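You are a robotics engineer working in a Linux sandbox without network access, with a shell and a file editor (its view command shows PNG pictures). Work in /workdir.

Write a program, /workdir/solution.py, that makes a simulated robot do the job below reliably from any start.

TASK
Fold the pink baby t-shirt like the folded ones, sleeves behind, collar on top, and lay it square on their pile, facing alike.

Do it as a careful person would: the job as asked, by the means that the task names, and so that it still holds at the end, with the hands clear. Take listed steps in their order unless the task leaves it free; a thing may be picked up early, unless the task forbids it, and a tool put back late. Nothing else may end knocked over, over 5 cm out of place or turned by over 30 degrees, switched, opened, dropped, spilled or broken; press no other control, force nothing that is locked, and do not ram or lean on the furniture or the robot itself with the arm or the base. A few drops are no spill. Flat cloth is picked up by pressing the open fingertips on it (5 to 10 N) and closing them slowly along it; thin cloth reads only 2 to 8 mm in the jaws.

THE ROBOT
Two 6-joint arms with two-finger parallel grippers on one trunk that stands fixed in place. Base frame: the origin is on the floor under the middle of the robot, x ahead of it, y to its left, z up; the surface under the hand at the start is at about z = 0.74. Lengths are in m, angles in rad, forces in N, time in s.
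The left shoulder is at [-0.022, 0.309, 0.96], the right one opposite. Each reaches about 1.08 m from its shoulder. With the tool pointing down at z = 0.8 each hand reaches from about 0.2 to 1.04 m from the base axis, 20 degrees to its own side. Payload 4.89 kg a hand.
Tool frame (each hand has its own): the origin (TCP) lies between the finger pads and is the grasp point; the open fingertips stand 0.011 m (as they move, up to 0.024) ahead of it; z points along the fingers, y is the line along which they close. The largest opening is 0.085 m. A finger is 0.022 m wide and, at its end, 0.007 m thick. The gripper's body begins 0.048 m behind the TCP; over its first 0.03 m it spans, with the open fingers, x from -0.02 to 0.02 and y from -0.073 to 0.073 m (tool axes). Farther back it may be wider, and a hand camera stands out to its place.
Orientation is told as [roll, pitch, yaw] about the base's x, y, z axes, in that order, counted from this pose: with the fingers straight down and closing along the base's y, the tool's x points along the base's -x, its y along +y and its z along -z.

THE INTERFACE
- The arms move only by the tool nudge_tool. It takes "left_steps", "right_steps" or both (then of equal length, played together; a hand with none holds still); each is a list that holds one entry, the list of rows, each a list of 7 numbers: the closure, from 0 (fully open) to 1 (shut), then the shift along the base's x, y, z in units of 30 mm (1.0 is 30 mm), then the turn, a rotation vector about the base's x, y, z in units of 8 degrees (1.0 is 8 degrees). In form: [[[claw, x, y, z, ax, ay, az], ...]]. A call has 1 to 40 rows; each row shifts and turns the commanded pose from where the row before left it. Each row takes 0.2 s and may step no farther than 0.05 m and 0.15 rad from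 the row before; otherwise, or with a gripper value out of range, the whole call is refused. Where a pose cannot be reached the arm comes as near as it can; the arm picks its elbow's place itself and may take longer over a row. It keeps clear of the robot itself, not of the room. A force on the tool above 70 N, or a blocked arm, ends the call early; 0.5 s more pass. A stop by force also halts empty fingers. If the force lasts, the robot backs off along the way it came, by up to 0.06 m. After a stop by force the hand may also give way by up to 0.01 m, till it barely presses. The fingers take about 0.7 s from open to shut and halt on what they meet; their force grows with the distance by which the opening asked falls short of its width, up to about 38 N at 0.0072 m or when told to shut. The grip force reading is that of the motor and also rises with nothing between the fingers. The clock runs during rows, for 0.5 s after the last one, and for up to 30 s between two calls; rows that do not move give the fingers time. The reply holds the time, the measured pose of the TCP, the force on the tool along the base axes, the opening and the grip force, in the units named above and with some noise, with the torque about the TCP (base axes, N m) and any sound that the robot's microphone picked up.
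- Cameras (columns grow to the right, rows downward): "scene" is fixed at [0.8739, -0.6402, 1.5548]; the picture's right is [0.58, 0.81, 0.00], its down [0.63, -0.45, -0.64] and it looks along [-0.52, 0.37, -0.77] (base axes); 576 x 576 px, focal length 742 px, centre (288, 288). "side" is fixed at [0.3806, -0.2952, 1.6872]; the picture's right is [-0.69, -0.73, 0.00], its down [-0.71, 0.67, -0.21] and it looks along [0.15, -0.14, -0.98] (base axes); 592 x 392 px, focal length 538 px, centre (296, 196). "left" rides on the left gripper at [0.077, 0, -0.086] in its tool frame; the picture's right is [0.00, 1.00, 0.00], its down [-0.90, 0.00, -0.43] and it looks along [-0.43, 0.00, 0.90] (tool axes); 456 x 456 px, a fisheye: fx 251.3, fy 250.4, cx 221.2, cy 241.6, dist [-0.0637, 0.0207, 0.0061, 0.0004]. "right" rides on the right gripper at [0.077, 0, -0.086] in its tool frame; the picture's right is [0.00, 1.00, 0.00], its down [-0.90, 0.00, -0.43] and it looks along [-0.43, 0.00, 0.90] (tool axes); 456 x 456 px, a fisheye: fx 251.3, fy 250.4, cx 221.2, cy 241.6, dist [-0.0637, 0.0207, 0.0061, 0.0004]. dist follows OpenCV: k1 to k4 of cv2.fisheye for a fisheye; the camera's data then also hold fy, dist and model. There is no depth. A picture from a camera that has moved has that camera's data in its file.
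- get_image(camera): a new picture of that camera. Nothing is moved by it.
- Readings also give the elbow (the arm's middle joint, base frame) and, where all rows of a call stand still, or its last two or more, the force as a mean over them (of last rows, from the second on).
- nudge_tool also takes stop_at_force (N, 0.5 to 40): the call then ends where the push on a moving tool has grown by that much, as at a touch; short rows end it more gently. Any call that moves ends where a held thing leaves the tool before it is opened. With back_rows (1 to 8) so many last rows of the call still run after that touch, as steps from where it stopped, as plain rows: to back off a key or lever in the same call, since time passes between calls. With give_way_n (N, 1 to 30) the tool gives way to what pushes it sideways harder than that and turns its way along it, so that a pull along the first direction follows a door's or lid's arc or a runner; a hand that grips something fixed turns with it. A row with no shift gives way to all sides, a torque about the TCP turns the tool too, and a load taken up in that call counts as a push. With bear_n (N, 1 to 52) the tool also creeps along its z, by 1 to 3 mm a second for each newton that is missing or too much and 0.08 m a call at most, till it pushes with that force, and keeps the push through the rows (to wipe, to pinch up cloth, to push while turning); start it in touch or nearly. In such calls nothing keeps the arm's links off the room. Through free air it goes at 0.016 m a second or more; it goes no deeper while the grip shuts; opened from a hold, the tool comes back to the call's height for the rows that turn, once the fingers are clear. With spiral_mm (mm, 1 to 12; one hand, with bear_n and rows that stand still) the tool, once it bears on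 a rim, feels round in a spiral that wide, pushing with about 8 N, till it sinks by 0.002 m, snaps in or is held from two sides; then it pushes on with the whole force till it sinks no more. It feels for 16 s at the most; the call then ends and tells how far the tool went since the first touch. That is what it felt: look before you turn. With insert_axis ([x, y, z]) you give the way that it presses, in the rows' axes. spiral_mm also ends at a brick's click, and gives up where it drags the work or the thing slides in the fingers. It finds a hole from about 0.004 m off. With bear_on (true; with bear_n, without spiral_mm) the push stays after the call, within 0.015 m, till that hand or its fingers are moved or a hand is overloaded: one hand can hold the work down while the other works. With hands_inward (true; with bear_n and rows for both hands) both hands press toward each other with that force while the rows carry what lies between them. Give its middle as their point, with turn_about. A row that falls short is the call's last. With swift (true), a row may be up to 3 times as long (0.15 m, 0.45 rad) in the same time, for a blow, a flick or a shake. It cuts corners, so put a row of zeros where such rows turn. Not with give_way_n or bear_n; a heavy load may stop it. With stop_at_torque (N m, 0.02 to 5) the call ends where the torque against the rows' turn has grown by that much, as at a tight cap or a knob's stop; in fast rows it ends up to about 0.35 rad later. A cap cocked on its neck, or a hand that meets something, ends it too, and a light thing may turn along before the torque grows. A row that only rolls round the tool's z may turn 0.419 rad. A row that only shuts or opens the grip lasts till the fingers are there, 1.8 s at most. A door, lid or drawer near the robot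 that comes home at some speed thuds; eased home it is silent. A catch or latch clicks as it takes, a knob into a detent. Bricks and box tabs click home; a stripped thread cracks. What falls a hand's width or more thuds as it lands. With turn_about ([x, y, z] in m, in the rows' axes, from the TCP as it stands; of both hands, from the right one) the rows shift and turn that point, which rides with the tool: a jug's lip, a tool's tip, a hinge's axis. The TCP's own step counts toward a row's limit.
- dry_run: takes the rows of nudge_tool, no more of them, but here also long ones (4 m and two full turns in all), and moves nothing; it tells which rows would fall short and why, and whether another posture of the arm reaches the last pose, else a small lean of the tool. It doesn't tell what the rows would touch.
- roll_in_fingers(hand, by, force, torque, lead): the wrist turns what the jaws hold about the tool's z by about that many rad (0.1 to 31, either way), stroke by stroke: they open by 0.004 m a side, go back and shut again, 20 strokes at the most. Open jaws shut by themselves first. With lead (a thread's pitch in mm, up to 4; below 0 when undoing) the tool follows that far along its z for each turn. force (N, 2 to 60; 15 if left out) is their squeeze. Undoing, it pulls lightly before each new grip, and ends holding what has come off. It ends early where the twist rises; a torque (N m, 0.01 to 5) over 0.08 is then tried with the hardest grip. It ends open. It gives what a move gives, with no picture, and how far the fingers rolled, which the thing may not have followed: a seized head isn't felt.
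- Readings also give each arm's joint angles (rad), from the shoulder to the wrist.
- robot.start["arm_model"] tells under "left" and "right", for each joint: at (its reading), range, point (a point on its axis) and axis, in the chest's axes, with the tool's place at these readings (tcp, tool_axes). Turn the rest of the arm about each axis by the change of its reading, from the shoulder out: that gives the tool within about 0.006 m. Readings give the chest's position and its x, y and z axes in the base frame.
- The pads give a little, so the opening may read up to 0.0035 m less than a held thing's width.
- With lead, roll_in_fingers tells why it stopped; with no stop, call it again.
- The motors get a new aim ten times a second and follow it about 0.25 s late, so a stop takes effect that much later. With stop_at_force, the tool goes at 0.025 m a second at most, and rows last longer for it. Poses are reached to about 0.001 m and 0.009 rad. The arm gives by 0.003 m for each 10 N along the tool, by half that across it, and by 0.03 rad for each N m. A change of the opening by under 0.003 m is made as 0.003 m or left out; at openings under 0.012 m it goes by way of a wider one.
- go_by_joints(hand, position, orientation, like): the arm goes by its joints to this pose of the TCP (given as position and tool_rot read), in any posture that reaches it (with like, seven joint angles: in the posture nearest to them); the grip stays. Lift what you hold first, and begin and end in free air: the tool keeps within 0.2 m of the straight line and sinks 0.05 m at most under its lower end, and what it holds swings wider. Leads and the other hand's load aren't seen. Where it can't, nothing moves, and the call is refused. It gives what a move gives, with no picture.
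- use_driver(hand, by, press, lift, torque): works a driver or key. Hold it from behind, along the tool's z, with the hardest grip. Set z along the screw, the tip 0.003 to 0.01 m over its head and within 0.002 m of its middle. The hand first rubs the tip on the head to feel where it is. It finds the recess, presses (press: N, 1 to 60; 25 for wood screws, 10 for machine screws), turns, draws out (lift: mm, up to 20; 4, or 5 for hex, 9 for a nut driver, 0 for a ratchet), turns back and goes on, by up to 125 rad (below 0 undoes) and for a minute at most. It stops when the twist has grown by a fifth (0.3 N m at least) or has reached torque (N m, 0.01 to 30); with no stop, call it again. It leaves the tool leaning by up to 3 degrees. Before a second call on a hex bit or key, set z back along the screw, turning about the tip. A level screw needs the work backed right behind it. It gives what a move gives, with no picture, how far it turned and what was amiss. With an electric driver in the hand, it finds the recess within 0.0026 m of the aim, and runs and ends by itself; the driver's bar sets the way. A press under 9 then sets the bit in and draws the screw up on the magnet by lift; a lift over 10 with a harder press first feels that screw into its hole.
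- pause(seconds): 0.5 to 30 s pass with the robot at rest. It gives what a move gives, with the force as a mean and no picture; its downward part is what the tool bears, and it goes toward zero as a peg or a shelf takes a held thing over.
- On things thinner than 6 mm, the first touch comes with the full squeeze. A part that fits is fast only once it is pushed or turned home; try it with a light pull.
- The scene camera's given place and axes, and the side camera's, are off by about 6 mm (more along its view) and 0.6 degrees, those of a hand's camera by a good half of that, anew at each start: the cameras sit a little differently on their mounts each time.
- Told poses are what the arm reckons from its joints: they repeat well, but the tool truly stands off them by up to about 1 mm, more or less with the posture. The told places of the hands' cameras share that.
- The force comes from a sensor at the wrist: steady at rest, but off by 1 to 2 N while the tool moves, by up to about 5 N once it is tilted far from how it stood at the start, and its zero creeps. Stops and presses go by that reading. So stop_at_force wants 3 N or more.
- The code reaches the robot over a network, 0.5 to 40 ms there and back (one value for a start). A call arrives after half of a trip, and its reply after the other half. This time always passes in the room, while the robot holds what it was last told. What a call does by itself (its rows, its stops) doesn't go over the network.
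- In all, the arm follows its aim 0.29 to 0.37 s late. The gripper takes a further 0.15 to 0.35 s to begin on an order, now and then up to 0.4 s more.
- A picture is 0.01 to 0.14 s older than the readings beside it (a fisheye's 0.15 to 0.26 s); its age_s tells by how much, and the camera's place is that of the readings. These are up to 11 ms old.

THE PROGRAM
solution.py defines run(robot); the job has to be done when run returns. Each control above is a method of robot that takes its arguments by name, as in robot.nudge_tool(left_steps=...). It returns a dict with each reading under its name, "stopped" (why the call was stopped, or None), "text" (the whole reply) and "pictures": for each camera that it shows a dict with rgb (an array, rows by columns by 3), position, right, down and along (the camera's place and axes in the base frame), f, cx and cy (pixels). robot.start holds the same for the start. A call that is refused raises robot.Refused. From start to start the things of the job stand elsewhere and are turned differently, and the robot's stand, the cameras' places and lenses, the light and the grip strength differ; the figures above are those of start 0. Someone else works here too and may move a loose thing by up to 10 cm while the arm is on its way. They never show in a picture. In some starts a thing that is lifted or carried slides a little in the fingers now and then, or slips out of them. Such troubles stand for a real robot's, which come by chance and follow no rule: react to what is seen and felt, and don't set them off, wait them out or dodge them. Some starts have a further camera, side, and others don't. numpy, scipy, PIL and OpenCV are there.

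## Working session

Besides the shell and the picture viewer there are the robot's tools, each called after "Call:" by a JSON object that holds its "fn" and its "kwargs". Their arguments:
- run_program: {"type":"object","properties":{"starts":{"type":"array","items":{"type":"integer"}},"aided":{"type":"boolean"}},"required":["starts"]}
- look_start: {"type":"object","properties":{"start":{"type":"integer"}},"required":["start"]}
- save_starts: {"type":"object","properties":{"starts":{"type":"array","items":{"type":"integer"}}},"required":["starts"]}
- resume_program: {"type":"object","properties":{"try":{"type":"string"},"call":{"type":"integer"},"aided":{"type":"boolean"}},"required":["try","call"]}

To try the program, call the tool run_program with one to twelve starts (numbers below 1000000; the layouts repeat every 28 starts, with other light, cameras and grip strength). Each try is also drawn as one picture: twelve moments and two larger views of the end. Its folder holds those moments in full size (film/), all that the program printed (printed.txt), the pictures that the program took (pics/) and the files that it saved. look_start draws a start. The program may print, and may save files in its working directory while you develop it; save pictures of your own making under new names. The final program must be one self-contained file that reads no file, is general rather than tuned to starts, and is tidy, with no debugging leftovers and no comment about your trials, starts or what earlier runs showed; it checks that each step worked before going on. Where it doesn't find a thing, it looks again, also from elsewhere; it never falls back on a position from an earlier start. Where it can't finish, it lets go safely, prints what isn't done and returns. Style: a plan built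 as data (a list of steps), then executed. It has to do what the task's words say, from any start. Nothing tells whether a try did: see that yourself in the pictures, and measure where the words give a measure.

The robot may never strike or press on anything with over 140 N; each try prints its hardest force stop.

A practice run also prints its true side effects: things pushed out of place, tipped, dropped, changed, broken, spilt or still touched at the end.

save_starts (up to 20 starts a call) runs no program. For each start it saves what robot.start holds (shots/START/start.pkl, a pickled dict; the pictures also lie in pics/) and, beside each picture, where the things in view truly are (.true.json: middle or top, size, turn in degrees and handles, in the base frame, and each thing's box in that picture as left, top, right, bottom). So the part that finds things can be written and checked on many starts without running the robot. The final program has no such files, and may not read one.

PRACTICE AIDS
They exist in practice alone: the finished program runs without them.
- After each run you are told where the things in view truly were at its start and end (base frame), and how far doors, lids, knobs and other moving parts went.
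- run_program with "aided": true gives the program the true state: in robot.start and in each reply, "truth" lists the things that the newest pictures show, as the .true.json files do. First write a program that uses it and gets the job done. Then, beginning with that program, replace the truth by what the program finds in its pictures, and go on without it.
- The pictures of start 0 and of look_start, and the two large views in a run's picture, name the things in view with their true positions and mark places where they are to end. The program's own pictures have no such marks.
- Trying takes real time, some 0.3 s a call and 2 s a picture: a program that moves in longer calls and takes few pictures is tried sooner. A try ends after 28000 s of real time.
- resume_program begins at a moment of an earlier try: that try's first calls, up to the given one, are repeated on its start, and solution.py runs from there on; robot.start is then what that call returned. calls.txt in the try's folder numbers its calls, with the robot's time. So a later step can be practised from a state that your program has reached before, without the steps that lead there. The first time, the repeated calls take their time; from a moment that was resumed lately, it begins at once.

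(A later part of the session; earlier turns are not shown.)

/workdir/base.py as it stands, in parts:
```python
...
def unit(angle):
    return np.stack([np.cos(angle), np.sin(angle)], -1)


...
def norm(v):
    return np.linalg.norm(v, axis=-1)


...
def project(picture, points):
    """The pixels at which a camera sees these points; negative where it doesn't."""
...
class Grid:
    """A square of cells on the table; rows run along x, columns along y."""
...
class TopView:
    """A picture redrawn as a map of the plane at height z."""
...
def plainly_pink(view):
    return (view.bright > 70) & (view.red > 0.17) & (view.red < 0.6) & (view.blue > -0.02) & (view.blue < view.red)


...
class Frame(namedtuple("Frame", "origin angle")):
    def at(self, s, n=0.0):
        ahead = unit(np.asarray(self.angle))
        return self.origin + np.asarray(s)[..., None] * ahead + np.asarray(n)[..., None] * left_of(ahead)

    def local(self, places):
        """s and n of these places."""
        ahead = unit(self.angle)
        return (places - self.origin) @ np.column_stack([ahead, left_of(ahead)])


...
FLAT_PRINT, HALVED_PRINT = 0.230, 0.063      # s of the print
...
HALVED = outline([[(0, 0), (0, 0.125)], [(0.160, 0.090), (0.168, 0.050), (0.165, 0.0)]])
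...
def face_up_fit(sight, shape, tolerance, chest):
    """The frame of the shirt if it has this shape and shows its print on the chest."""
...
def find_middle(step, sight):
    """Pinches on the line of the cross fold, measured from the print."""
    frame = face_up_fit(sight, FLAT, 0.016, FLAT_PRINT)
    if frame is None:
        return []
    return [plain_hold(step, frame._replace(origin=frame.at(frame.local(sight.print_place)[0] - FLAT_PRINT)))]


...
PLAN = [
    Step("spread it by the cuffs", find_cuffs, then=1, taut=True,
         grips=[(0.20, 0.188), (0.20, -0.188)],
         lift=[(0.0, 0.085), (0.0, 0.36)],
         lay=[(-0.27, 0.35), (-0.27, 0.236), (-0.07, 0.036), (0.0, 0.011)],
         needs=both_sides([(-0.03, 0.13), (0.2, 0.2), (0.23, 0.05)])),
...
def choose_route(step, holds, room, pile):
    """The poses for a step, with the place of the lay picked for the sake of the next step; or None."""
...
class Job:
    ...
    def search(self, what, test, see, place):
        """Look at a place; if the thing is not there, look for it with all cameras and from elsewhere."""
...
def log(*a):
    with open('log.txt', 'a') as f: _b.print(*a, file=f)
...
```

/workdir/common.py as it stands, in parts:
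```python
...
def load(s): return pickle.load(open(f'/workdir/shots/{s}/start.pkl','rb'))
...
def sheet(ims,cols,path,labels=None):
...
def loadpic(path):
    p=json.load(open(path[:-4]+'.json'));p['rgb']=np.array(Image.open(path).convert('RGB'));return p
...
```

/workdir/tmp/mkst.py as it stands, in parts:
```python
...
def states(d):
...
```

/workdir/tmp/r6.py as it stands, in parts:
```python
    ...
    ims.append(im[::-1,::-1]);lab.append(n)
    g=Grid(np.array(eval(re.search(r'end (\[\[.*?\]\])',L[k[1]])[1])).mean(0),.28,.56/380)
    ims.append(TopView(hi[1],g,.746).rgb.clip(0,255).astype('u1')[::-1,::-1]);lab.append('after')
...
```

View /workdir/tmp/a.png

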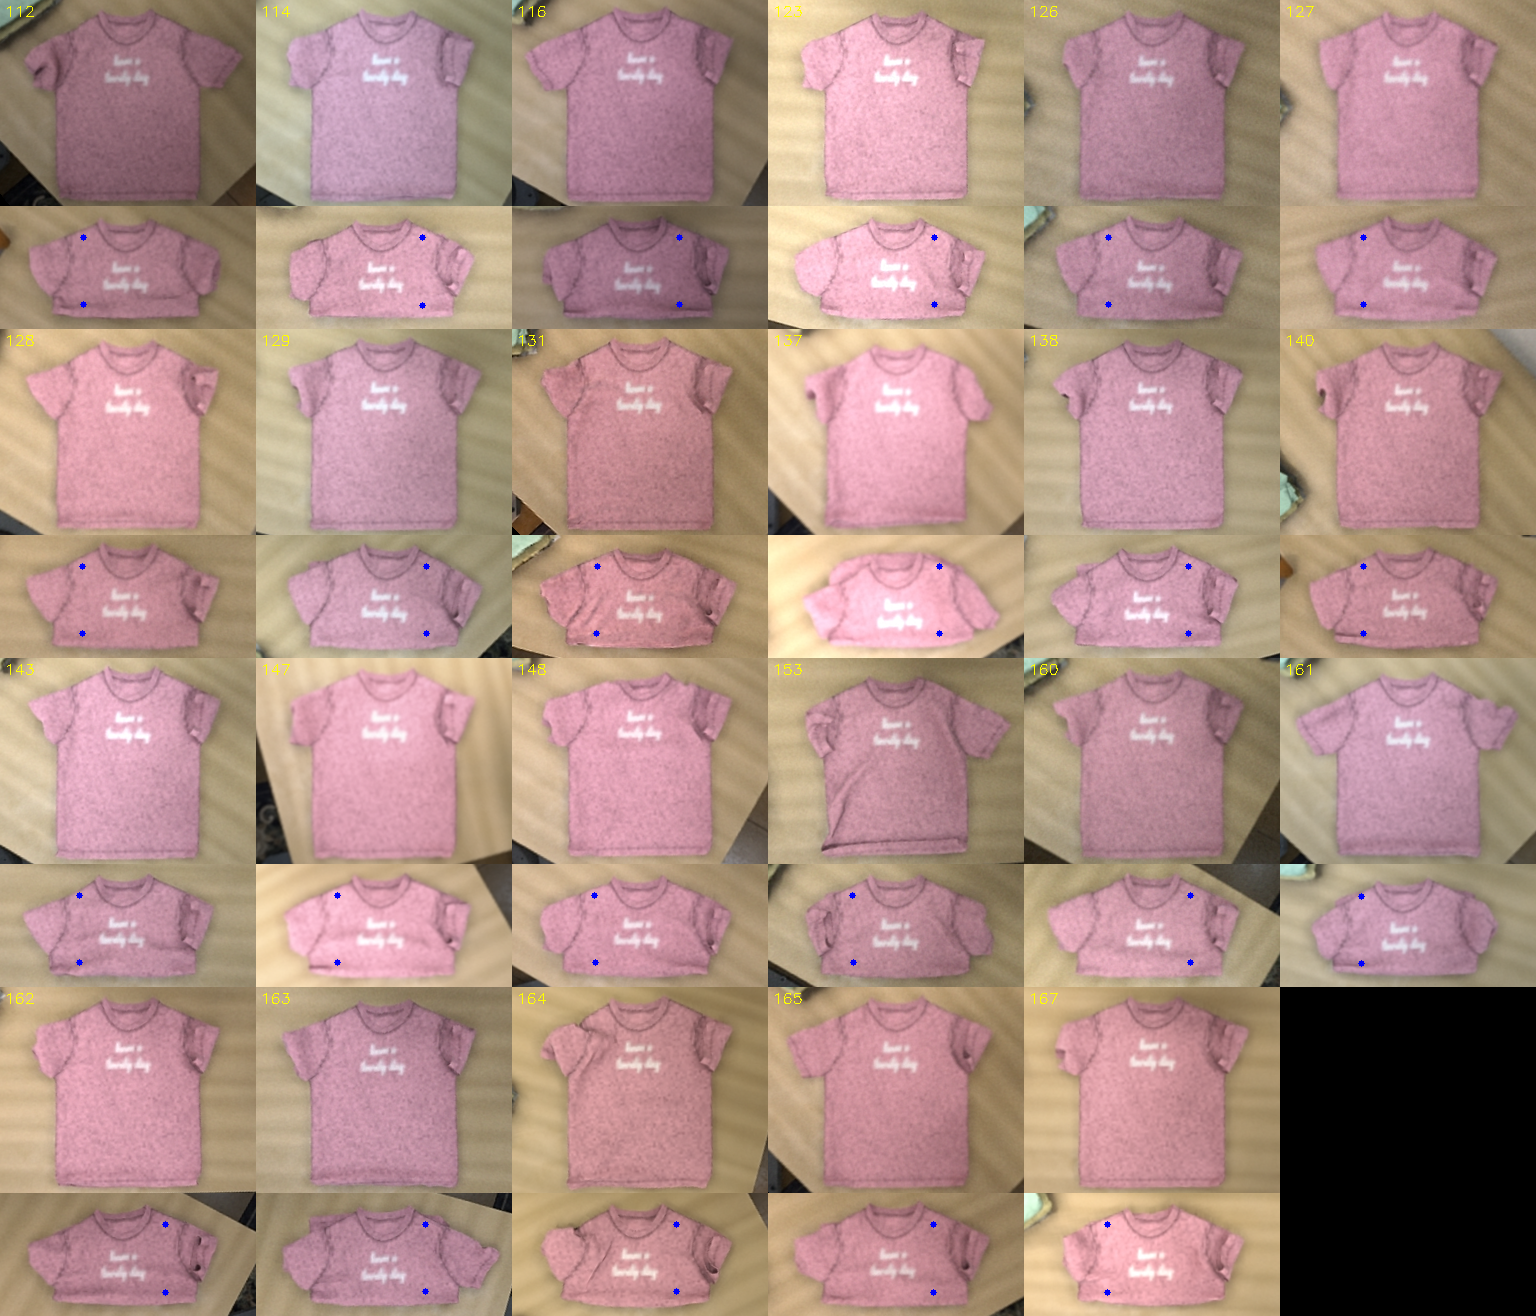

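```bash
cd /workdir/tmp; cat > r8.py <<'EOF'
from p6 import *
import mkst
ims=[];lab=[]
def crop(p,F,s0,s1,z,w=.19,c=.001):
    ss,nn=np.meshgrid(np.arange(s1,s0,-c),np.arange(w,-w,-c),indexing='ij');P=F.at(ss,nn)
    im=cv2.remap(p['rgb'],project(p,np.dstack([P,np.full(ss.shape,z)])),None,cv2.INTER_CUBIC).astype(float)
    m=np.median(im[60:-60,130:-130]);return np.clip((im/m-1)*260+150,0,255).astype('u1')
for a in sys.argv[1:]:
  for d in sorted(glob.glob('../runs/'+a)):
    S=[x for x in mkst.states(d) if x[0] is not None]
    k=[i for i,x in enumerate(S) if 'the sleeves' in x[3]]
    if not k: continue
    k=k[0];h=S[k]
    Fh=face_up_fit(h[0],HALVED,.03,HALVED_PRINT)
    B=np.ascontiguousarray(crop(h[1],Fh,-.02,.19,.746))
    fs=[f for f in sorted(glob.glob(d+'/pics/*.png')) if 'scene' not in f and 'side' not in f and '000_' not in f]
    pics=[loadpic(f) for f in fs];i=[j for j,p in enumerate(pics) if np.allclose(p['position'],h[1]['position']) and np.array_equal(p['rgb'],h[1]['rgb'])][0]
    j=[j for j in range(i,len(pics)) if pics[j]['position'][2]<1.0][0]
    p=[q for q in pics[j:] if q['position'][2]>1.1][0]
    L=[l for l in open(d+'/log.txt').read().split('ROUTE fold the sleeves')[0].split('\n') if l.startswith('PILE')][-1]
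    x=[float(v) for v in re.findall(r'-?\d+\.\d*',L)];an=np.radians(x[2]);F=Frame(np.array(x[:2])-.087*unit(an),an)
    ims.append(np.vstack([B,crop(p,F,-.03,.2,.815)]));lab.append(d.split('start')[1])
sheet(ims,4,'a.png',lab)
EOF
python r8.py 044_start126 044_start127 045_start140 045_start143 045_start147 045_start164 044_start112 044_start128 045_start148 045_start167 044_start129 044_start138
```

```text
(no output)
```

View /workdir/tmp/a.png

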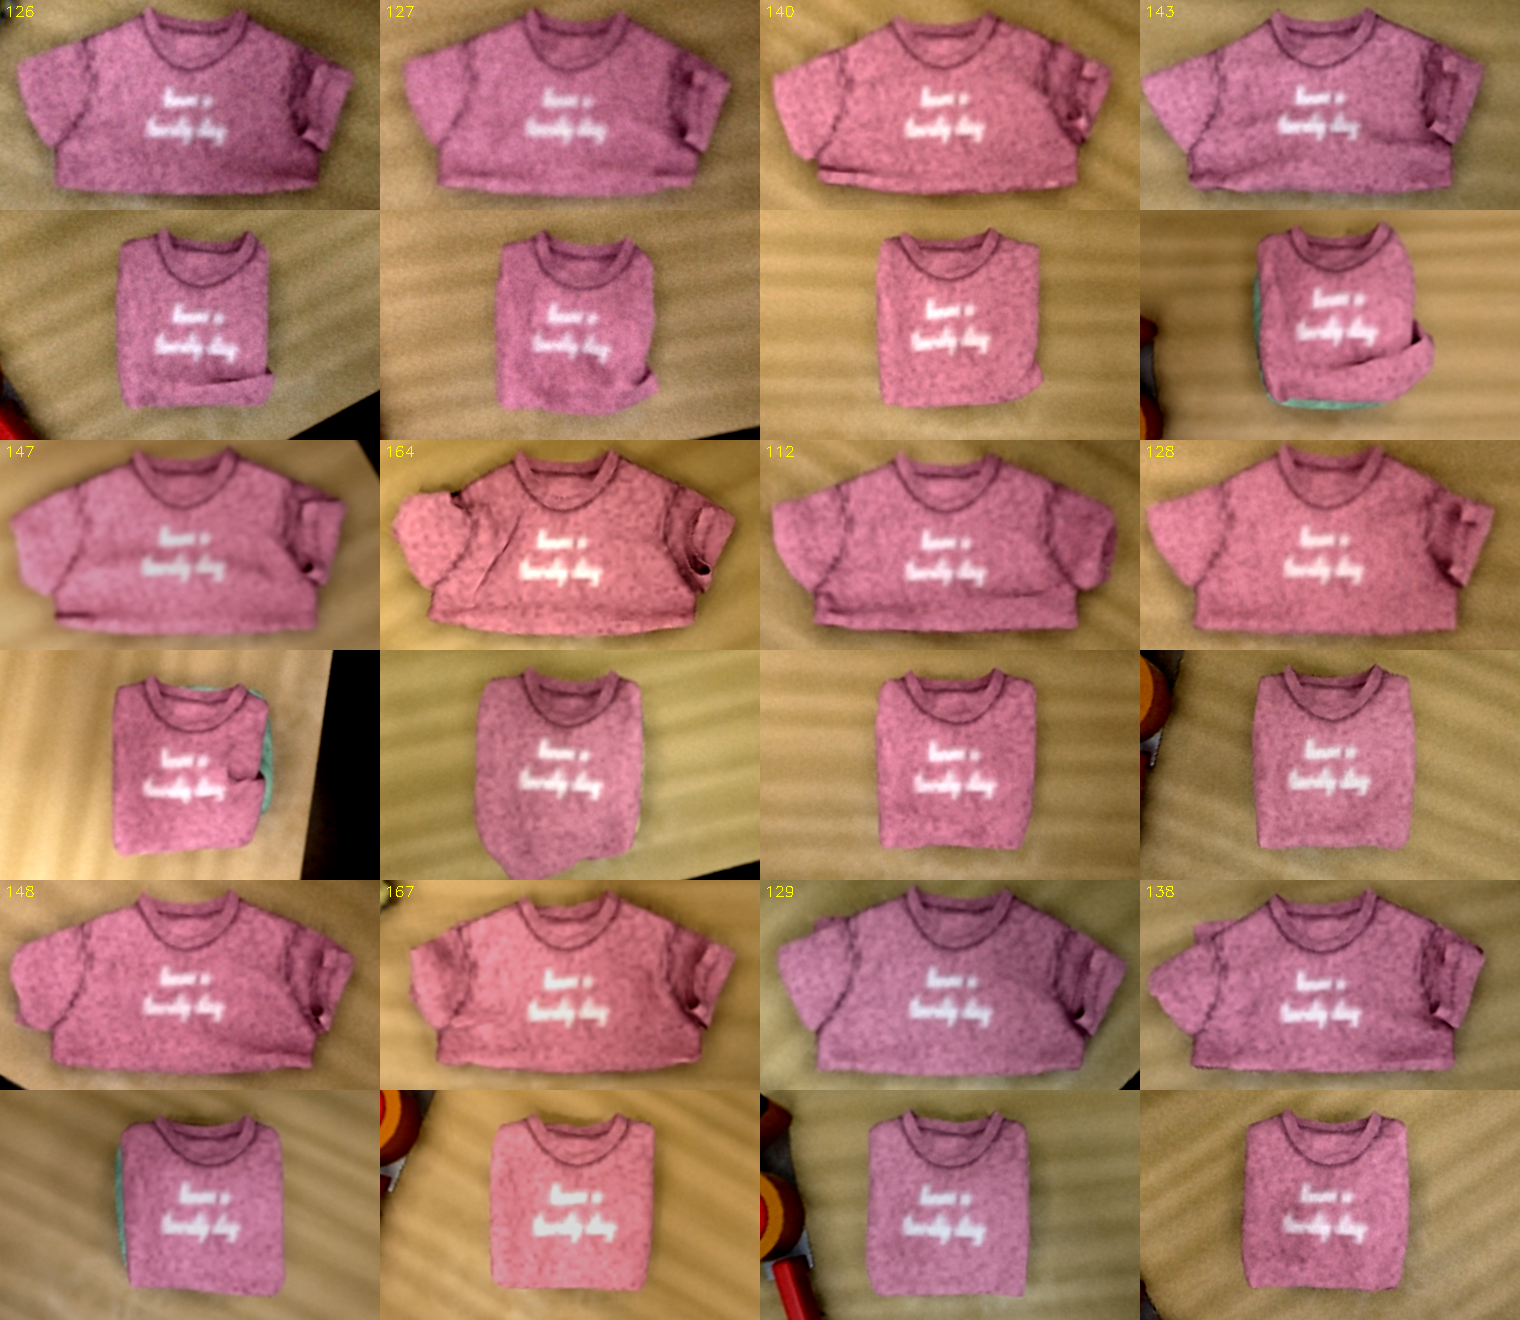

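```bash
cd /workdir/tmp; cat > r9.py <<'EOF'
from p6 import *
import json
out=[]
def crop(p,F,s0,s1,z,w=.11,c=.00115):
    ss,nn=np.meshgrid(np.arange(s1,s0,-c),np.arange(w,-w,-c),indexing='ij');P=F.at(ss,nn)
    im=cv2.remap(p['rgb'],project(p,np.dstack([P,np.full(ss.shape,z)])),None,cv2.INTER_CUBIC).astype(float)
    m=np.median(im[50:-50,50:-50]);return np.clip((im/m-1)*260+150,0,255).astype('u1')
for a in sys.argv[1:]:
  for d in sorted(glob.glob('../runs/'+a)):
    log=open(d+'/log.txt').read()
    parts=log.split('ROUTE fold the sleeves')
    if len(parts)<2: continue
    fs=[f for f in sorted(glob.glob(d+'/pics/*.png')) if 'scene' not in f and 'side' not in f and '000_' not in f]
    pics=[loadpic(f) for f in fs if abs(json.load(open(f[:-4]+'.json'))['position'][2]-1.16)<.012]
    L=[l for l in parts[0].split('\n') if l.startswith('PILE [')][-1]
    x=[float(v) for v in re.findall(r'-?\d+\.\d*',L)];an=np.radians(x[2]);F=Frame(np.array(x[:2])-.087*unit(an),an)
    e=np.array(eval(re.search(r'end (\[\[.*?\]\])',parts[1])[1]));side=np.sign(F.local(e)[:,1].mean())
    for p in pics:
        v=TopView(p,Grid(F.at(.087),.05,.002),.81)
        if plainly_pink(v).mean()>.5:
            out.append((side,crop(p,F,-.025,.195,.815),d[8:].replace('start','')+' %d'%side));break
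out.sort(key=lambda o:o[0])
sheet([o[1] for o in out],8,'a.png',[o[2] for o in out])
EOF
python r9.py '038_*' '039_*' '042_*' '043_*' '044_*' '045_*'
```

```text
(no output)
```

View /workdir/tmp/a.png

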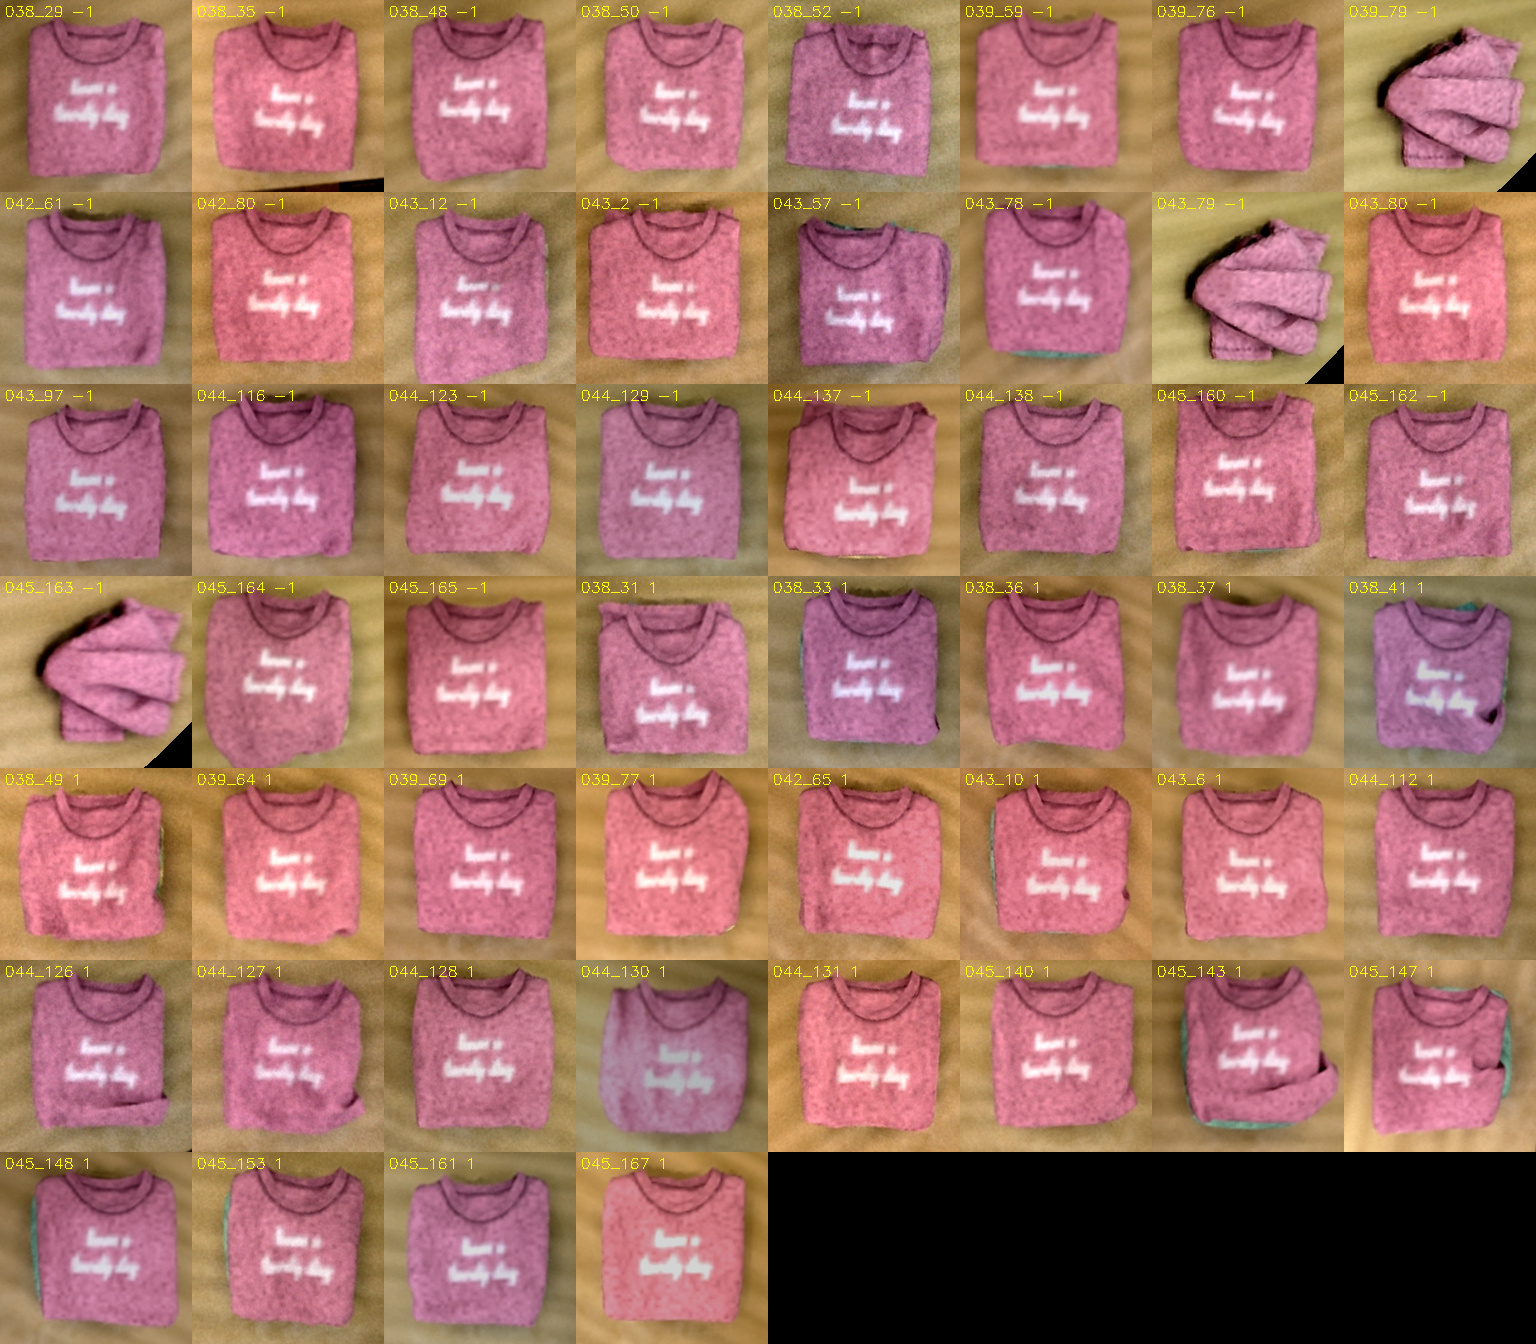

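```bash
cd /workdir/tmp; cat > s1.py <<'EOF'
from p6 import *
import mkst,multiprocessing as mp
TM=[0,0]
base.debug_route=lambda st,c,p:TM.__setitem__(1,c)
def one(d):
    S=[x for x in mkst.states(d) if x[0] is not None and 'lower half' in x[3]]
    if not S: return d,None
    s,p,room,l=S[0];pile=s.pile;out=[]
    keep=PLAN[3]
    for sides in ((1.,),(-1.,)):
        PLAN[3]=keep._replace(sides=sides)
        H=find_middle(PLAN[2],s)
        if not H: return d,'nohold'
        poses=choose_route(PLAN[2],H,room,pile)
        out.append('%6.2f'%TM[1] if poses is not None else 'none')
    PLAN[3]=keep
    return d,out
if __name__=='__main__':
    ds={}
    for run in ('038','039','043','044','045'):
        for d in sorted(glob.glob(f'../runs/{run}_*')): 
            if 'lower half' in open(d+'/log.txt').read() and not d.endswith('130'): ds[int(d.split('start')[1])%28]=d
    with mp.Pool(2) as P:
        for d,o in P.imap(one,[ds[k] for k in sorted(ds)]): print(int(d.split('start')[1])%28,d[8:],o,flush=True)
EOF
timeout 550 python s1.py
```

```text
0 045_start140 ['  0.98', '  1.11']
1 043_start57 ['  0.87', '  0.60']
2 044_start114 ['  1.29', '  0.67']
3 045_start143 ['  1.32', '  1.14']
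4 044_start116 ['  1.34', '  0.99']
5 038_start33 ['  0.59', '  0.64']
6 043_start6 ['  0.48', '  0.53']
7 045_start147 ['  0.76', '  0.73']
8 045_start148 ['  0.44', '  0.52']
9 043_start65 ['  0.49', '  0.50']
10 043_start10 ['  0.50', '  0.65']
11 044_start123 ['  0.76', '  0.68']
12 043_start12 ['  0.84', '  0.74']
13 045_start153 ['  0.65', '  0.78']
14 044_start126 ['  1.18', '100.51']
15 044_start127 ['  0.65', '  0.68']
16 044_start128 ['  0.60', '  0.72']
17 044_start129 ['  0.61', '  0.57']
19 044_start131 ['  0.77', '  0.81']
20 045_start160 ['101.38', '  1.24']
21 045_start161 ['  0.94', '  1.50']
22 045_start162 ['  0.80', '  0.70']
23 045_start163 ['  2.11', '  1.12']
24 045_start164 ['  0.45', '  0.44']
25 045_start165 ['  3.10', '  2.09']
26 044_start138 ['  1.23', '  0.56']
27 045_start167 ['  0.43', '  0.75']
```

```bash
cd /workdir/tmp; cat > s2.py <<'EOF'
import glob,re,sys,json,numpy as np
for a in sys.argv[1:]:
  for d in sorted(glob.glob('../runs/'+a)):
    log=open(d+'/log.txt').read()
    for k,part in enumerate(log.split('ROUTE fold the sleeves')[1:2]):
        L=part.split('SIGHT')[0].split('\n')
        i=[j for j,l in enumerate(L) if 'call 10 rows' in l and re.search(r'F=\[[^\]]*, [5-9]\.\d\]',l)]
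        if not i: continue
        o=[[round(float(x)*1000,1) for x in re.findall(r'o=(\S+)',l)] for l in L[i[0]:i[0]+3]]
        P=[l for l in part.split('\n') if l.startswith('PACKET')][:1]
        print(d[8:].ljust(13),o,P[0][7:70] if P else '', re.search(r'lean pinch \[.*?\]',L[0])[0][11:])
EOF
python s2.py '043_*' '044_*' '045_*'; python r8.py 043_start12 045_start164 043_start80 043_start97
```

```text
043_start10   [[5.5, 4.8], [5.3, 4.4], [5.3, 4.8]] [0.173 0.157] [[-0.003, 0.006], [0.002, -0.008]] fill 0.906 gre [11. 11.]
043_start12   [[3.2, 4.8], [3.2, 4.5], []]  [11. 11.]
043_start2    [[6.5, 5.5], [5.5, 5.1], [6.1, 5.1]] [0.175 0.175] [[-0.002, -0.002], [0.002, 0.016]] fill 0.952 gre [11. 11.]
043_start57   [[8.0, 3.8], [4.5, 3.2], [4.5, 3.2]] [0.17  0.176] [[0.004, 0.02], [-0.01, -0.004]] fill 0.877 green [11. 11.]
043_start6    [[5.3, 8.3], [5.0, 4.3], [5.0, 5.0]] [0.181 0.169] [[0.003, 0.012], [0.003, -0.003]] fill 0.890 gree [11. 11.]
043_start65   [[6.4, 6.4], [6.1, 3.2], []]  [11. 11.]
043_start78   [[8.8, 7.6], [4.9, 4.3], [4.3, 4.0]] [0.175 0.169] [[-0.009, 0.006], [0.01, 0.003]] fill 0.914 green [11. 11.]
043_start79   [[6.4, 7.0], [3.5, 4.8], [3.5, 4.5]] [0.178 0.165] [[-0.008, 0.004], [0.011, 0.0]] fill 0.912 green  [19. 11.]
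043_start80   [[6.5, 7.6], [4.1, 6.7], [4.1, 6.7]] [0.183 0.162] [[0.002, -0.003], [0.006, 0.004]] fill 0.915 gree [11. 11.]
043_start97   [[8.0, 4.4], [4.7, 4.0], [4.7, 4.0]] [0.187 0.164] [[0.009, 0.001], [0.003, 0.003]] fill 0.889 green [11. 19.]
044_start112  [[8.4, 5.5], [4.8, 5.3], [4.8, 5.3]] [0.181 0.161] [[-0.001, 0.006], [0.007, -0.005]] fill 0.914 gre [ 5. 11.]
044_start114  [[4.0, 8.0], [4.0, 7.6], [3.6, 7.2]] [0.178 0.162] [[-0.002, -0.002], [0.005, 0.004]] fill 0.908 gre [11. 11.]
044_start116  [[7.7, 8.3], [6.7, 4.8], [7.2, 4.8]] [0.187 0.171] [[0.005, -0.002], [0.008, 0.012]] fill 0.928 gree [29.  0.]
044_start123  [[7.5, 6.5], [5.2, 3.9], [5.2, 3.9]] [0.178 0.167] [[0.0, 0.001], [0.003, 0.006]] fill 0.898 green 0 [ 9. 11.]
044_start126  [[8.1, 5.9], [3.5, 5.7], [3.5, 5.7]] [0.179 0.158] [[-0.002, 0.003], [0.006, -0.006]] fill 0.896 gre [29. 11.]
044_start127  [[4.0, 4.5], [4.0, 4.0], [3.5, 4.0]] [0.185 0.164] [[0.005, 0.008], [0.005, -0.004]] fill 0.865 gree [11. 10.]
044_start128  [[6.0, 5.6], [5.2, 5.2], [5.2, 5.2]] [0.184 0.164] [[-0.0, 0.005], [0.009, -0.001]] fill 0.912 green [10. 11.]
044_start129  [[8.7, 5.3], [5.3, 4.6], [5.3, 4.2]] [0.187 0.165] [[0.007, -0.0], [0.006, 0.005]] fill 0.918 green  [11. 11.]
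044_start130  [[8.4, 3.1], [7.1, 2.8], [7.1, 2.8]] [0.18  0.172] [[0.005, 0.008], [0.0, 0.004]] fill 0.881 green 0 [ 5. 19.]
044_start131  [[4.3, 7.6], [4.0, 5.0], [3.6, 5.0]] [0.183 0.165] [[0.002, 0.008], [0.007, -0.003]] fill 0.896 gree [19. 11.]
044_start137  [[8.0, 4.8], [4.1, 4.4], [4.1, 4.4]] [0.185 0.177] [[0.004, 0.004], [0.006, 0.013]] fill 0.884 green [29. 19.]
044_start138  [[6.5, 6.8], [3.6, 6.1], [3.6, 5.5]] [0.18  0.168] [[0.001, -0.001], [0.004, 0.009]] fill 0.912 gree [11. 11.]
045_start140  [[7.3, 8.5], [4.5, 5.3], [4.5, 5.3]] [0.18  0.167] [[-0.002, 0.012], [0.007, -0.005]] fill 0.898 gre [ 5. 15.]
045_start143  [[4.4, 3.9], [3.9, 3.6], [3.9, 3.6]] [0.179 0.177] [[-0.009, 0.024], [0.013, -0.007]] fill 0.829 gre [24. 11.]
045_start147  [[6.0, 6.8], [5.2, 6.4], [4.8, 6.4]] [0.18  0.156] [[0.005, -0.002], [-0.001, -0.002]] fill 0.870 gr [11. 11.]
045_start148  [[7.8, 4.4], [7.0, 4.1], [4.8, 3.7]] [0.179 0.164] [[0.005, 0.015], [-0.002, -0.011]] fill 0.908 gre [11. 11.]
045_start153  [[8.5, 8.5], [4.7, 4.5], [4.7, 4.5]] [0.186 0.157] [[0.005, 0.008], [0.006, -0.011]] fill 0.872 gree [ 7. 11.]
045_start160  [[7.3, 4.1], [4.1, 4.1], [4.1, 4.1]] [0.187 0.168] [[-0.0, 0.003], [0.012, 0.005]] fill 0.900 green  [11. 11.]
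045_start161  [[4.9, 8.5], [4.3, 4.9], [4.3, 4.9]] [0.176 0.164] [[0.006, -0.0], [-0.005, 0.004]] fill 0.896 green [ 5. 19.]
045_start162  [[7.6, 7.6], [4.3, 4.7], [4.3, 4.3]] [0.182 0.168] [[0.009, 0.002], [-0.002, 0.006]] fill 0.918 gree [11. 11.]
045_start163  [[8.0, 4.4], [4.8, 4.0], [4.8, 4.0]] [0.183 0.164] [[0.01, 0.005], [-0.002, -0.001]] fill 0.883 gree [15. 11.]
045_start164  [[4.5, 3.2], [4.5, 3.2], [4.0, 3.2]] [0.217 0.169] [[0.034, -0.007], [0.008, 0.017]] fill 0.840 gree [11. 11.]
045_start165  [[7.6, 4.8], [4.8, 4.4], [4.8, 4.4]] [0.181 0.162] [[0.01, -0.003], [-0.004, 0.005]] fill 0.931 gree [24. 19.]
045_start167  [[7.6, 8.0], [4.8, 4.8], [4.8, 5.3]] [0.175 0.165] [[0.001, 0.004], [-0.0, 0.001]] fill 0.929 green  [11. 11.]
```

View /workdir/tmp/a.png

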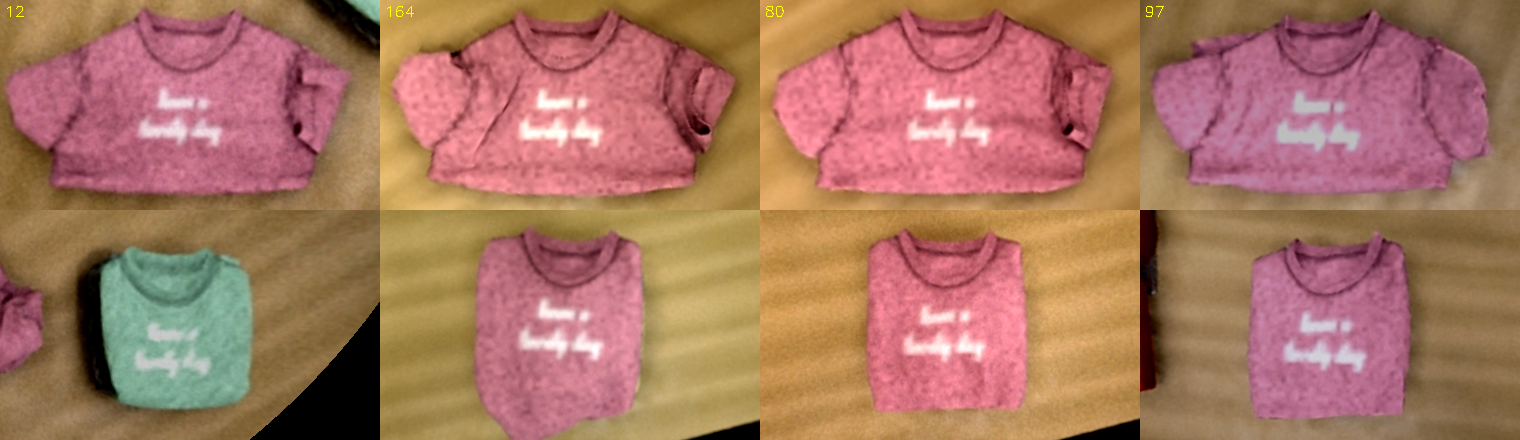

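```bash
cd /workdir/tmp; cat > s2.py <<'EOF'
import glob,re,sys,json,numpy as np
np.set_printoptions(suppress=True,precision=1)
rows=[]
for a in sys.argv[1:]:
  for d in sorted(glob.glob('../runs/'+a)):
    log=open(d+'/log.txt').read()
    parts=log.split('ROUTE fold the sleeves')
    for k,part in enumerate(parts[1:],1):
        L=part.split('SIGHT')[0].split('\n')
        i=[j for j,l in enumerate(L) if 'call 10 rows' in l and re.search(r'F=\[[^\]]*, [5-9]\.\d\]',l)]
        if not i: continue
        o=[[round(float(x)*1000,1) for x in re.findall(r'o=(\S+)',l)] for l in L[i[0]:i[0]+3]]
        if len(o[-1])<2: continue
        Q=np.array([eval(x) for x in re.findall(r'\| [lr] (\[.*?\])',L[i[0]])])
        Fz=[eval(x)[2] for x in re.findall(r'F=(\[.*?\])',L[i[0]])]
        pl=[l for l in ''.join(parts[:k]).split('\n') if l.startswith('PILE [')][-1]
        x=[float(v) for v in re.findall(r'-?\d+\.\d*',pl)];an=np.radians(x[2])
        e=np.array(eval(re.search(r'end (\[\[.*?\]\])',L[0])[1]));order=np.argsort(e@[np.cos(an),np.sin(an)])
        side=np.sign((e.mean(0)-x[:2])@[-np.sin(an),np.cos(an)])
        o=np.array(o)[:,order]
        P=[l for l in part.split('\n') if l.startswith('PACKET')][:1]
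        rows.append((o[0,1],d[8:].ljust(13),int(side),'low',o[:,0],'up',o[:,1],'z',(Q[order,2]-.74)*1000,'F',np.array(Fz)[order],'lean',np.degrees(np.linalg.norm(Q[order,4:],axis=1)).round(),P[0][7:70] if P else ''))
for r in sorted(rows,key=lambda r:r[0]): print(*r[1:])
EOF
python s2.py '03[89]_*' '04[2-5]_*'
```

```text
043_start12   -1 low [5.1 4.8 4.8] up [3.2 2.9 2.9] z [7. 3.] F [7.3 9.7] lean [12. 11.] [0.207 0.156] [[0.032, -0.001], [0.0, -0.003]] fill 0.865 green
045_start164  -1 low [4.5 4.5 4. ] up [3.2 3.2 3.2] z [5. 5.] F [8.6 6.8] lean [12. 11.] [0.217 0.169] [[0.034, -0.007], [0.008, 0.017]] fill 0.840 gree
043_start57   -1 low [8.  4.5 4.5] up [3.8 3.2 3.2] z [5. 3.] F [8.2 7.3] lean [12. 11.] [0.17  0.176] [[0.004, 0.02], [-0.01, -0.004]] fill 0.877 green
045_start143  1 low [4.4 3.9 3.9] up [3.9 3.6 3.6] z [6. 4.] F [9.8 7.1] lean [25. 11.] [0.179 0.177] [[-0.009, 0.024], [0.013, -0.007]] fill 0.829 gre
038_start48   -1 low [7.5 4.7 4.7] up [4.  3.5 3.5] z [6. 4.] F [6.7 8.6] lean [12. 11.] [0.193 0.157] [[0.013, -0.002], [0.005, -0.001]] fill 0.899 gre
045_start160  -1 low [7.3 4.1 4.1] up [4.1 4.1 4.1] z [6. 4.] F [7.6 7.7] lean [12. 11.] [0.187 0.168] [[-0.0, 0.003], [0.012, 0.005]] fill 0.900 green 
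038_start37   1 low [4.4 4.4 4.4] up [4.4 4.4 4.4] z [7. 5.] F [8.6 7.1] lean [19. 12.] [0.186 0.163] [[0.012, 0.001], [-0.001, 0.003]] fill 0.907 gree
039_start64   1 low [3.5 3.5 3.5] up [4.4 4.4 4. ] z [6. 5.] F [8.  8.1] lean [12. 12.] [0.184 0.159] [[0.008, 0.004], [0.002, -0.004]] fill 0.907 gree
043_start97   -1 low [8.  4.7 4.7] up [4.4 4.  4. ] z [6. 6.] F [7.5 7.7] lean [12. 19.] [0.187 0.164] [[0.009, 0.001], [0.003, 0.003]] fill 0.889 green
045_start163  -1 low [8.  4.8 4.8] up [4.4 4.  4. ] z [7. 6.] F [7.5 7.5] lean [15. 11.] [0.183 0.164] [[0.01, 0.005], [-0.002, -0.001]] fill 0.883 gree
044_start127  1 low [4.  4.  3.5] up [4.5 4.  4. ] z [5. 4.] F [7.8 7.2] lean [12. 10.] [0.185 0.164] [[0.005, 0.008], [0.005, -0.004]] fill 0.865 gree
038_start29   -1 low [7.1 4.  4. ] up [4.8 4.4 4.4] z [8. 5.] F [6.7 8.1] lean [19. 11.] [0.184 0.161] [[0.008, 0.001], [0.001, -0.0]] fill 0.920 green 
038_start49   1 low [4.8 3.8 3.8] up [4.8 4.5 4.5] z [7. 4.] F [8.9 8.1] lean [19.  2.] [0.176 0.168] [[0.004, -0.001], [-0.003, 0.009]] fill 0.894 gre
044_start137  -1 low [8.  4.1 4.1] up [4.8 4.4 4.4] z [9. 7.] F [6.5 6.8] lean [29. 19.] [0.185 0.177] [[0.004, 0.004], [0.006, 0.013]] fill 0.884 green
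045_start165  -1 low [7.6 4.8 4.8] up [4.8 4.4 4.4] z [7. 5.] F [7.4 7.8] lean [24. 19.] [0.181 0.162] [[0.01, -0.003], [-0.004, 0.005]] fill 0.931 gree
045_start161  1 low [8.5 4.9 4.9] up [4.9 4.3 4.3] z [7. 4.] F [8.4 6. ] lean [19.  5.] [0.176 0.164] [[0.006, -0.0], [-0.005, 0.004]] fill 0.896 green
038_start35   -1 low [8.5 7.5 7.5] up [5.2 4.8 4.8] z [6. 6.] F [7.1 8.2] lean [12. 11.] [0.18  0.168] [[0.003, 0.002], [0.002, 0.007]] fill 0.905 green
039_start59   -1 low [5.6 5.2 5.2] up [5.2 5.2 5.2] z [7. 7.] F [8.3 6.2] lean [19. 18.] [0.181 0.164] [[-0.002, -0.008], [0.008, 0.013]] fill 0.917 gre
045_start143  -1 low [8.1 4.4 4.4] up [5.2 4.7 4.7] z [7. 7.] F [7.7 7.2] lean [19. 19.] [0.181 0.161] [[-0.002, 0.002], [0.008, -0.002]] fill 0.920 gre
043_start6    1 low [8.3 4.3 5. ] up [5.3 5.  5. ] z [6. 5.] F [7.7 7.7] lean [11. 11.] [0.181 0.169] [[0.003, 0.012], [0.003, -0.003]] fill 0.890 gree
044_start129  -1 low [8.7 5.3 5.3] up [5.3 4.6 4.2] z [6. 6.] F [7.1 7.2] lean [12. 11.] [0.187 0.165] [[0.007, -0.0], [0.006, 0.005]] fill 0.918 green 
039_start69   1 low [7.9 3.6 3.6] up [5.5 4.8 4.8] z [6. 5.] F [7.  7.3] lean [12. 12.] [0.181 0.164] [[0.001, 0.008], [0.005, -0.004]] fill 0.914 gree
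043_start10   1 low [4.8 4.4 4.8] up [5.5 5.3 5.3] z [6. 6.] F [7.3 7.2] lean [12. 11.] [0.173 0.157] [[-0.003, 0.006], [0.002, -0.008]] fill 0.906 gre
043_start2    -1 low [6.5 5.5 6.1] up [5.5 5.1 5.1] z [6. 6.] F [8.5 7.2] lean [12. 11.] [0.175 0.175] [[-0.002, -0.002], [0.002, 0.016]] fill 0.952 gre
038_start50   -1 low [7.9 7.3 7.6] up [5.6 5.  5. ] z [6. 6.] F [8.4 7.4] lean [12. 11.] [0.18  0.161] [[0.002, 0.003], [0.003, -0.002]] fill 0.910 gree
044_start126  1 low [8.1 3.5 3.5] up [5.9 5.7 5.7] z [8. 6.] F [8.3 6.7] lean [29. 11.] [0.179 0.158] [[-0.002, 0.003], [0.006, -0.006]] fill 0.896 gre
038_start41   1 low [4.4 3.9 3.9] up [6.  5.2 5.2] z [5. 5.] F [7.3 7.5] lean [11. 12.] [0.179 0.158] [[0.008, 0.001], [-0.005, -0.003]] fill 0.867 gre
038_start52   -1 low [7.1 6.9 6.9] up [6.  5.5 5.5] z [6. 6.] F [9.6 6.3] lean [12. 11.] [0.178 0.168] [[0.008, -0.003], [-0.005, 0.01]] fill 0.905 gree
044_start128  1 low [5.6 5.2 5.2] up [6.  5.2 5.2] z [6. 4.] F [7.3 7.6] lean [12. 10.] [0.184 0.164] [[-0.0, 0.005], [0.009, -0.001]] fill 0.912 green
038_start31   1 low [5.6 3.2 3.2] up [6.8 3.6 3.6] z [9. 3.] F [7.7 6.5] lean [29.  0.] [0.176 0.173] [[0.01, 0.008], [-0.009, 0.005]] fill 0.945 green
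039_start76   -1 low [4.3 4.  4. ] up [6.8 6.5 6.5] z [6. 5.] F [7.6 6.8] lean [12. 11.] [0.18 0.16] [[0.002, -0.0], [0.004, 0.0]] fill 0.911 green 0.00
044_start138  -1 low [6.5 3.6 3.6] up [6.8 6.1 5.5] z [6. 5.] F [7.1 8.4] lean [11. 11.] [0.18  0.168] [[0.001, -0.001], [0.004, 0.009]] fill 0.912 gree
045_start147  1 low [6.  5.2 4.8] up [6.8 6.4 6.4] z [6. 4.] F [7.9 7.1] lean [12. 11.] [0.18  0.156] [[0.005, -0.002], [-0.001, -0.002]] fill 0.870 gr
043_start79   -1 low [6.4 3.5 3.5] up [7.  4.8 4.5] z [8. 5.] F [7.4 7.6] lean [19. 12.] [0.178 0.165] [[-0.008, 0.004], [0.011, 0.0]] fill 0.912 green 
042_start80   -1 low [8.1 6.7 6.7] up [7.3 4.9 4.9] z [5. 5.] F [7.6 8.6] lean [12. 12.] [0.182 0.165] [[0.0, -0.004], [0.006, 0.008]] fill 0.931 green 
045_start140  1 low [8.5 5.3 5.3] up [7.3 4.5 4.5] z [7. 4.] F [7.1 7.8] lean [15.  4.] [0.18  0.167] [[-0.002, 0.012], [0.007, -0.005]] fill 0.898 gre
038_start36   1 low [7.2 3.5 3.5] up [7.5 4.9 4.9] z [6. 6.] F [8.1 6.9] lean [12. 12.] [0.186 0.16 ] [[0.005, -0.001], [0.005, 0.002]] fill 0.891 gree
042_start65   1 low [8.4 6.7 7.2] up [7.5 4.9 4.9] z [6. 5.] F [7.  8.7] lean [12. 11.] [0.178 0.166] [[0.001, 0.01], [0.002, -0.004]] fill 0.915 green
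044_start123  -1 low [6.5 3.9 3.9] up [7.5 5.2 5.2] z [5. 5.] F [7.1 7.9] lean [12.  9.] [0.178 0.167] [[0.0, 0.001], [0.003, 0.006]] fill 0.898 green 0
045_start164  -1 low [4.5 4.5 4. ] up [7.5 5.3 5.3] z [5. 5.] F [7.9 7.2] lean [12. 12.] [0.183 0.161] [[0.002, -0.005], [0.006, 0.006]] fill 0.912 gree
043_start78   -1 low [8.8 4.9 4.3] up [7.6 4.3 4. ] z [5. 6.] F [7.5 6.7] lean [11. 12.] [0.175 0.169] [[-0.009, 0.006], [0.01, 0.003]] fill 0.914 green
043_start80   -1 low [6.5 4.1 4.1] up [7.6 6.7 6.7] z [6. 5.] F [7.2 7.5] lean [12. 11.] [0.183 0.162] [[0.002, -0.003], [0.006, 0.004]] fill 0.915 gree
044_start131  1 low [4.3 4.  3.6] up [7.6 5.  5. ] z [6. 5.] F [7.6 7.4] lean [19. 11.] [0.183 0.165] [[0.002, 0.008], [0.007, -0.003]] fill 0.896 gree
045_start162  -1 low [7.6 4.3 4.3] up [7.6 4.7 4.3] z [6. 5.] F [7.3 6.5] lean [12. 12.] [0.182 0.168] [[0.009, 0.002], [-0.002, 0.006]] fill 0.918 gree
045_start167  1 low [8.  4.8 5.3] up [7.6 4.8 4.8] z [6. 6.] F [5.1 6.5] lean [12. 11.] [0.175 0.165] [[0.001, 0.004], [-0.0, 0.001]] fill 0.929 green 
045_start148  1 low [4.4 4.1 3.7] up [7.8 7.  4.8] z [5. 5.] F [7.5 7.6] lean [12. 11.] [0.179 0.164] [[0.005, 0.015], [-0.002, -0.011]] fill 0.908 gre
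039_start79   -1 low [4.5 3.8 3.8] up [8.  4.8 4.5] z [7. 5.] F [6.8 7.5] lean [19. 11.] [0.177 0.167] [[-0.006, 0.001], [0.009, 0.006]] fill 0.908 gree
044_start114  -1 low [4.  4.  3.6] up [8.  7.6 7.2] z [6. 6.] F [7.3 7.5] lean [12. 11.] [0.178 0.162] [[-0.002, -0.002], [0.005, 0.004]] fill 0.908 gre
039_start77   1 low [8.5 4.4 4.4] up [8.2 4.4 4.4] z [7. 4.] F [7.6 7. ] lean [19.  2.] [0.191 0.166] [[-0.002, 0.008], [0.018, -0.002]] fill 0.870 gre
044_start116  -1 low [7.7 6.7 7.2] up [8.3 4.8 4.8] z [9. 4.] F [7.  6.9] lean [29.  0.] [0.187 0.171] [[0.005, -0.002], [0.008, 0.012]] fill 0.928 gree
038_start33   1 low [8.8 4.  4. ] up [8.4 4.8 4.8] z [7. 7.] F [7.  6.6] lean [19. 11.] [0.181 0.155] [[-0.001, 0.005], [0.007, -0.01]] fill 0.918 gree
044_start112  1 low [5.5 5.3 5.3] up [8.4 4.8 4.8] z [6. 5.] F [7.9 7.3] lean [12.  5.] [0.181 0.161] [[-0.001, 0.006], [0.007, -0.005]] fill 0.914 gre
044_start130  1 low [3.1 2.8 2.8] up [8.4 7.1 7.1] z [6. 5.] F [7.  7.8] lean [19.  5.] [0.18  0.172] [[0.005, 0.008], [0.0, 0.004]] fill 0.881 green 0
045_start153  1 low [8.5 4.5 4.5] up [8.5 4.7 4.7] z [5. 5.] F [7.2 8. ] lean [12.  7.] [0.186 0.157] [[0.005, 0.008], [0.006, -0.011]] fill 0.872 gree
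042_start61   -1 low [6.8 5.6 5.6] up [8.8 7.5 7.5] z [7. 6.] F [7.4 7. ] lean [20. 11.] [0.183 0.164] [[0.009, 0.001], [-0.001, 0.003]] fill 0.911 gree
```

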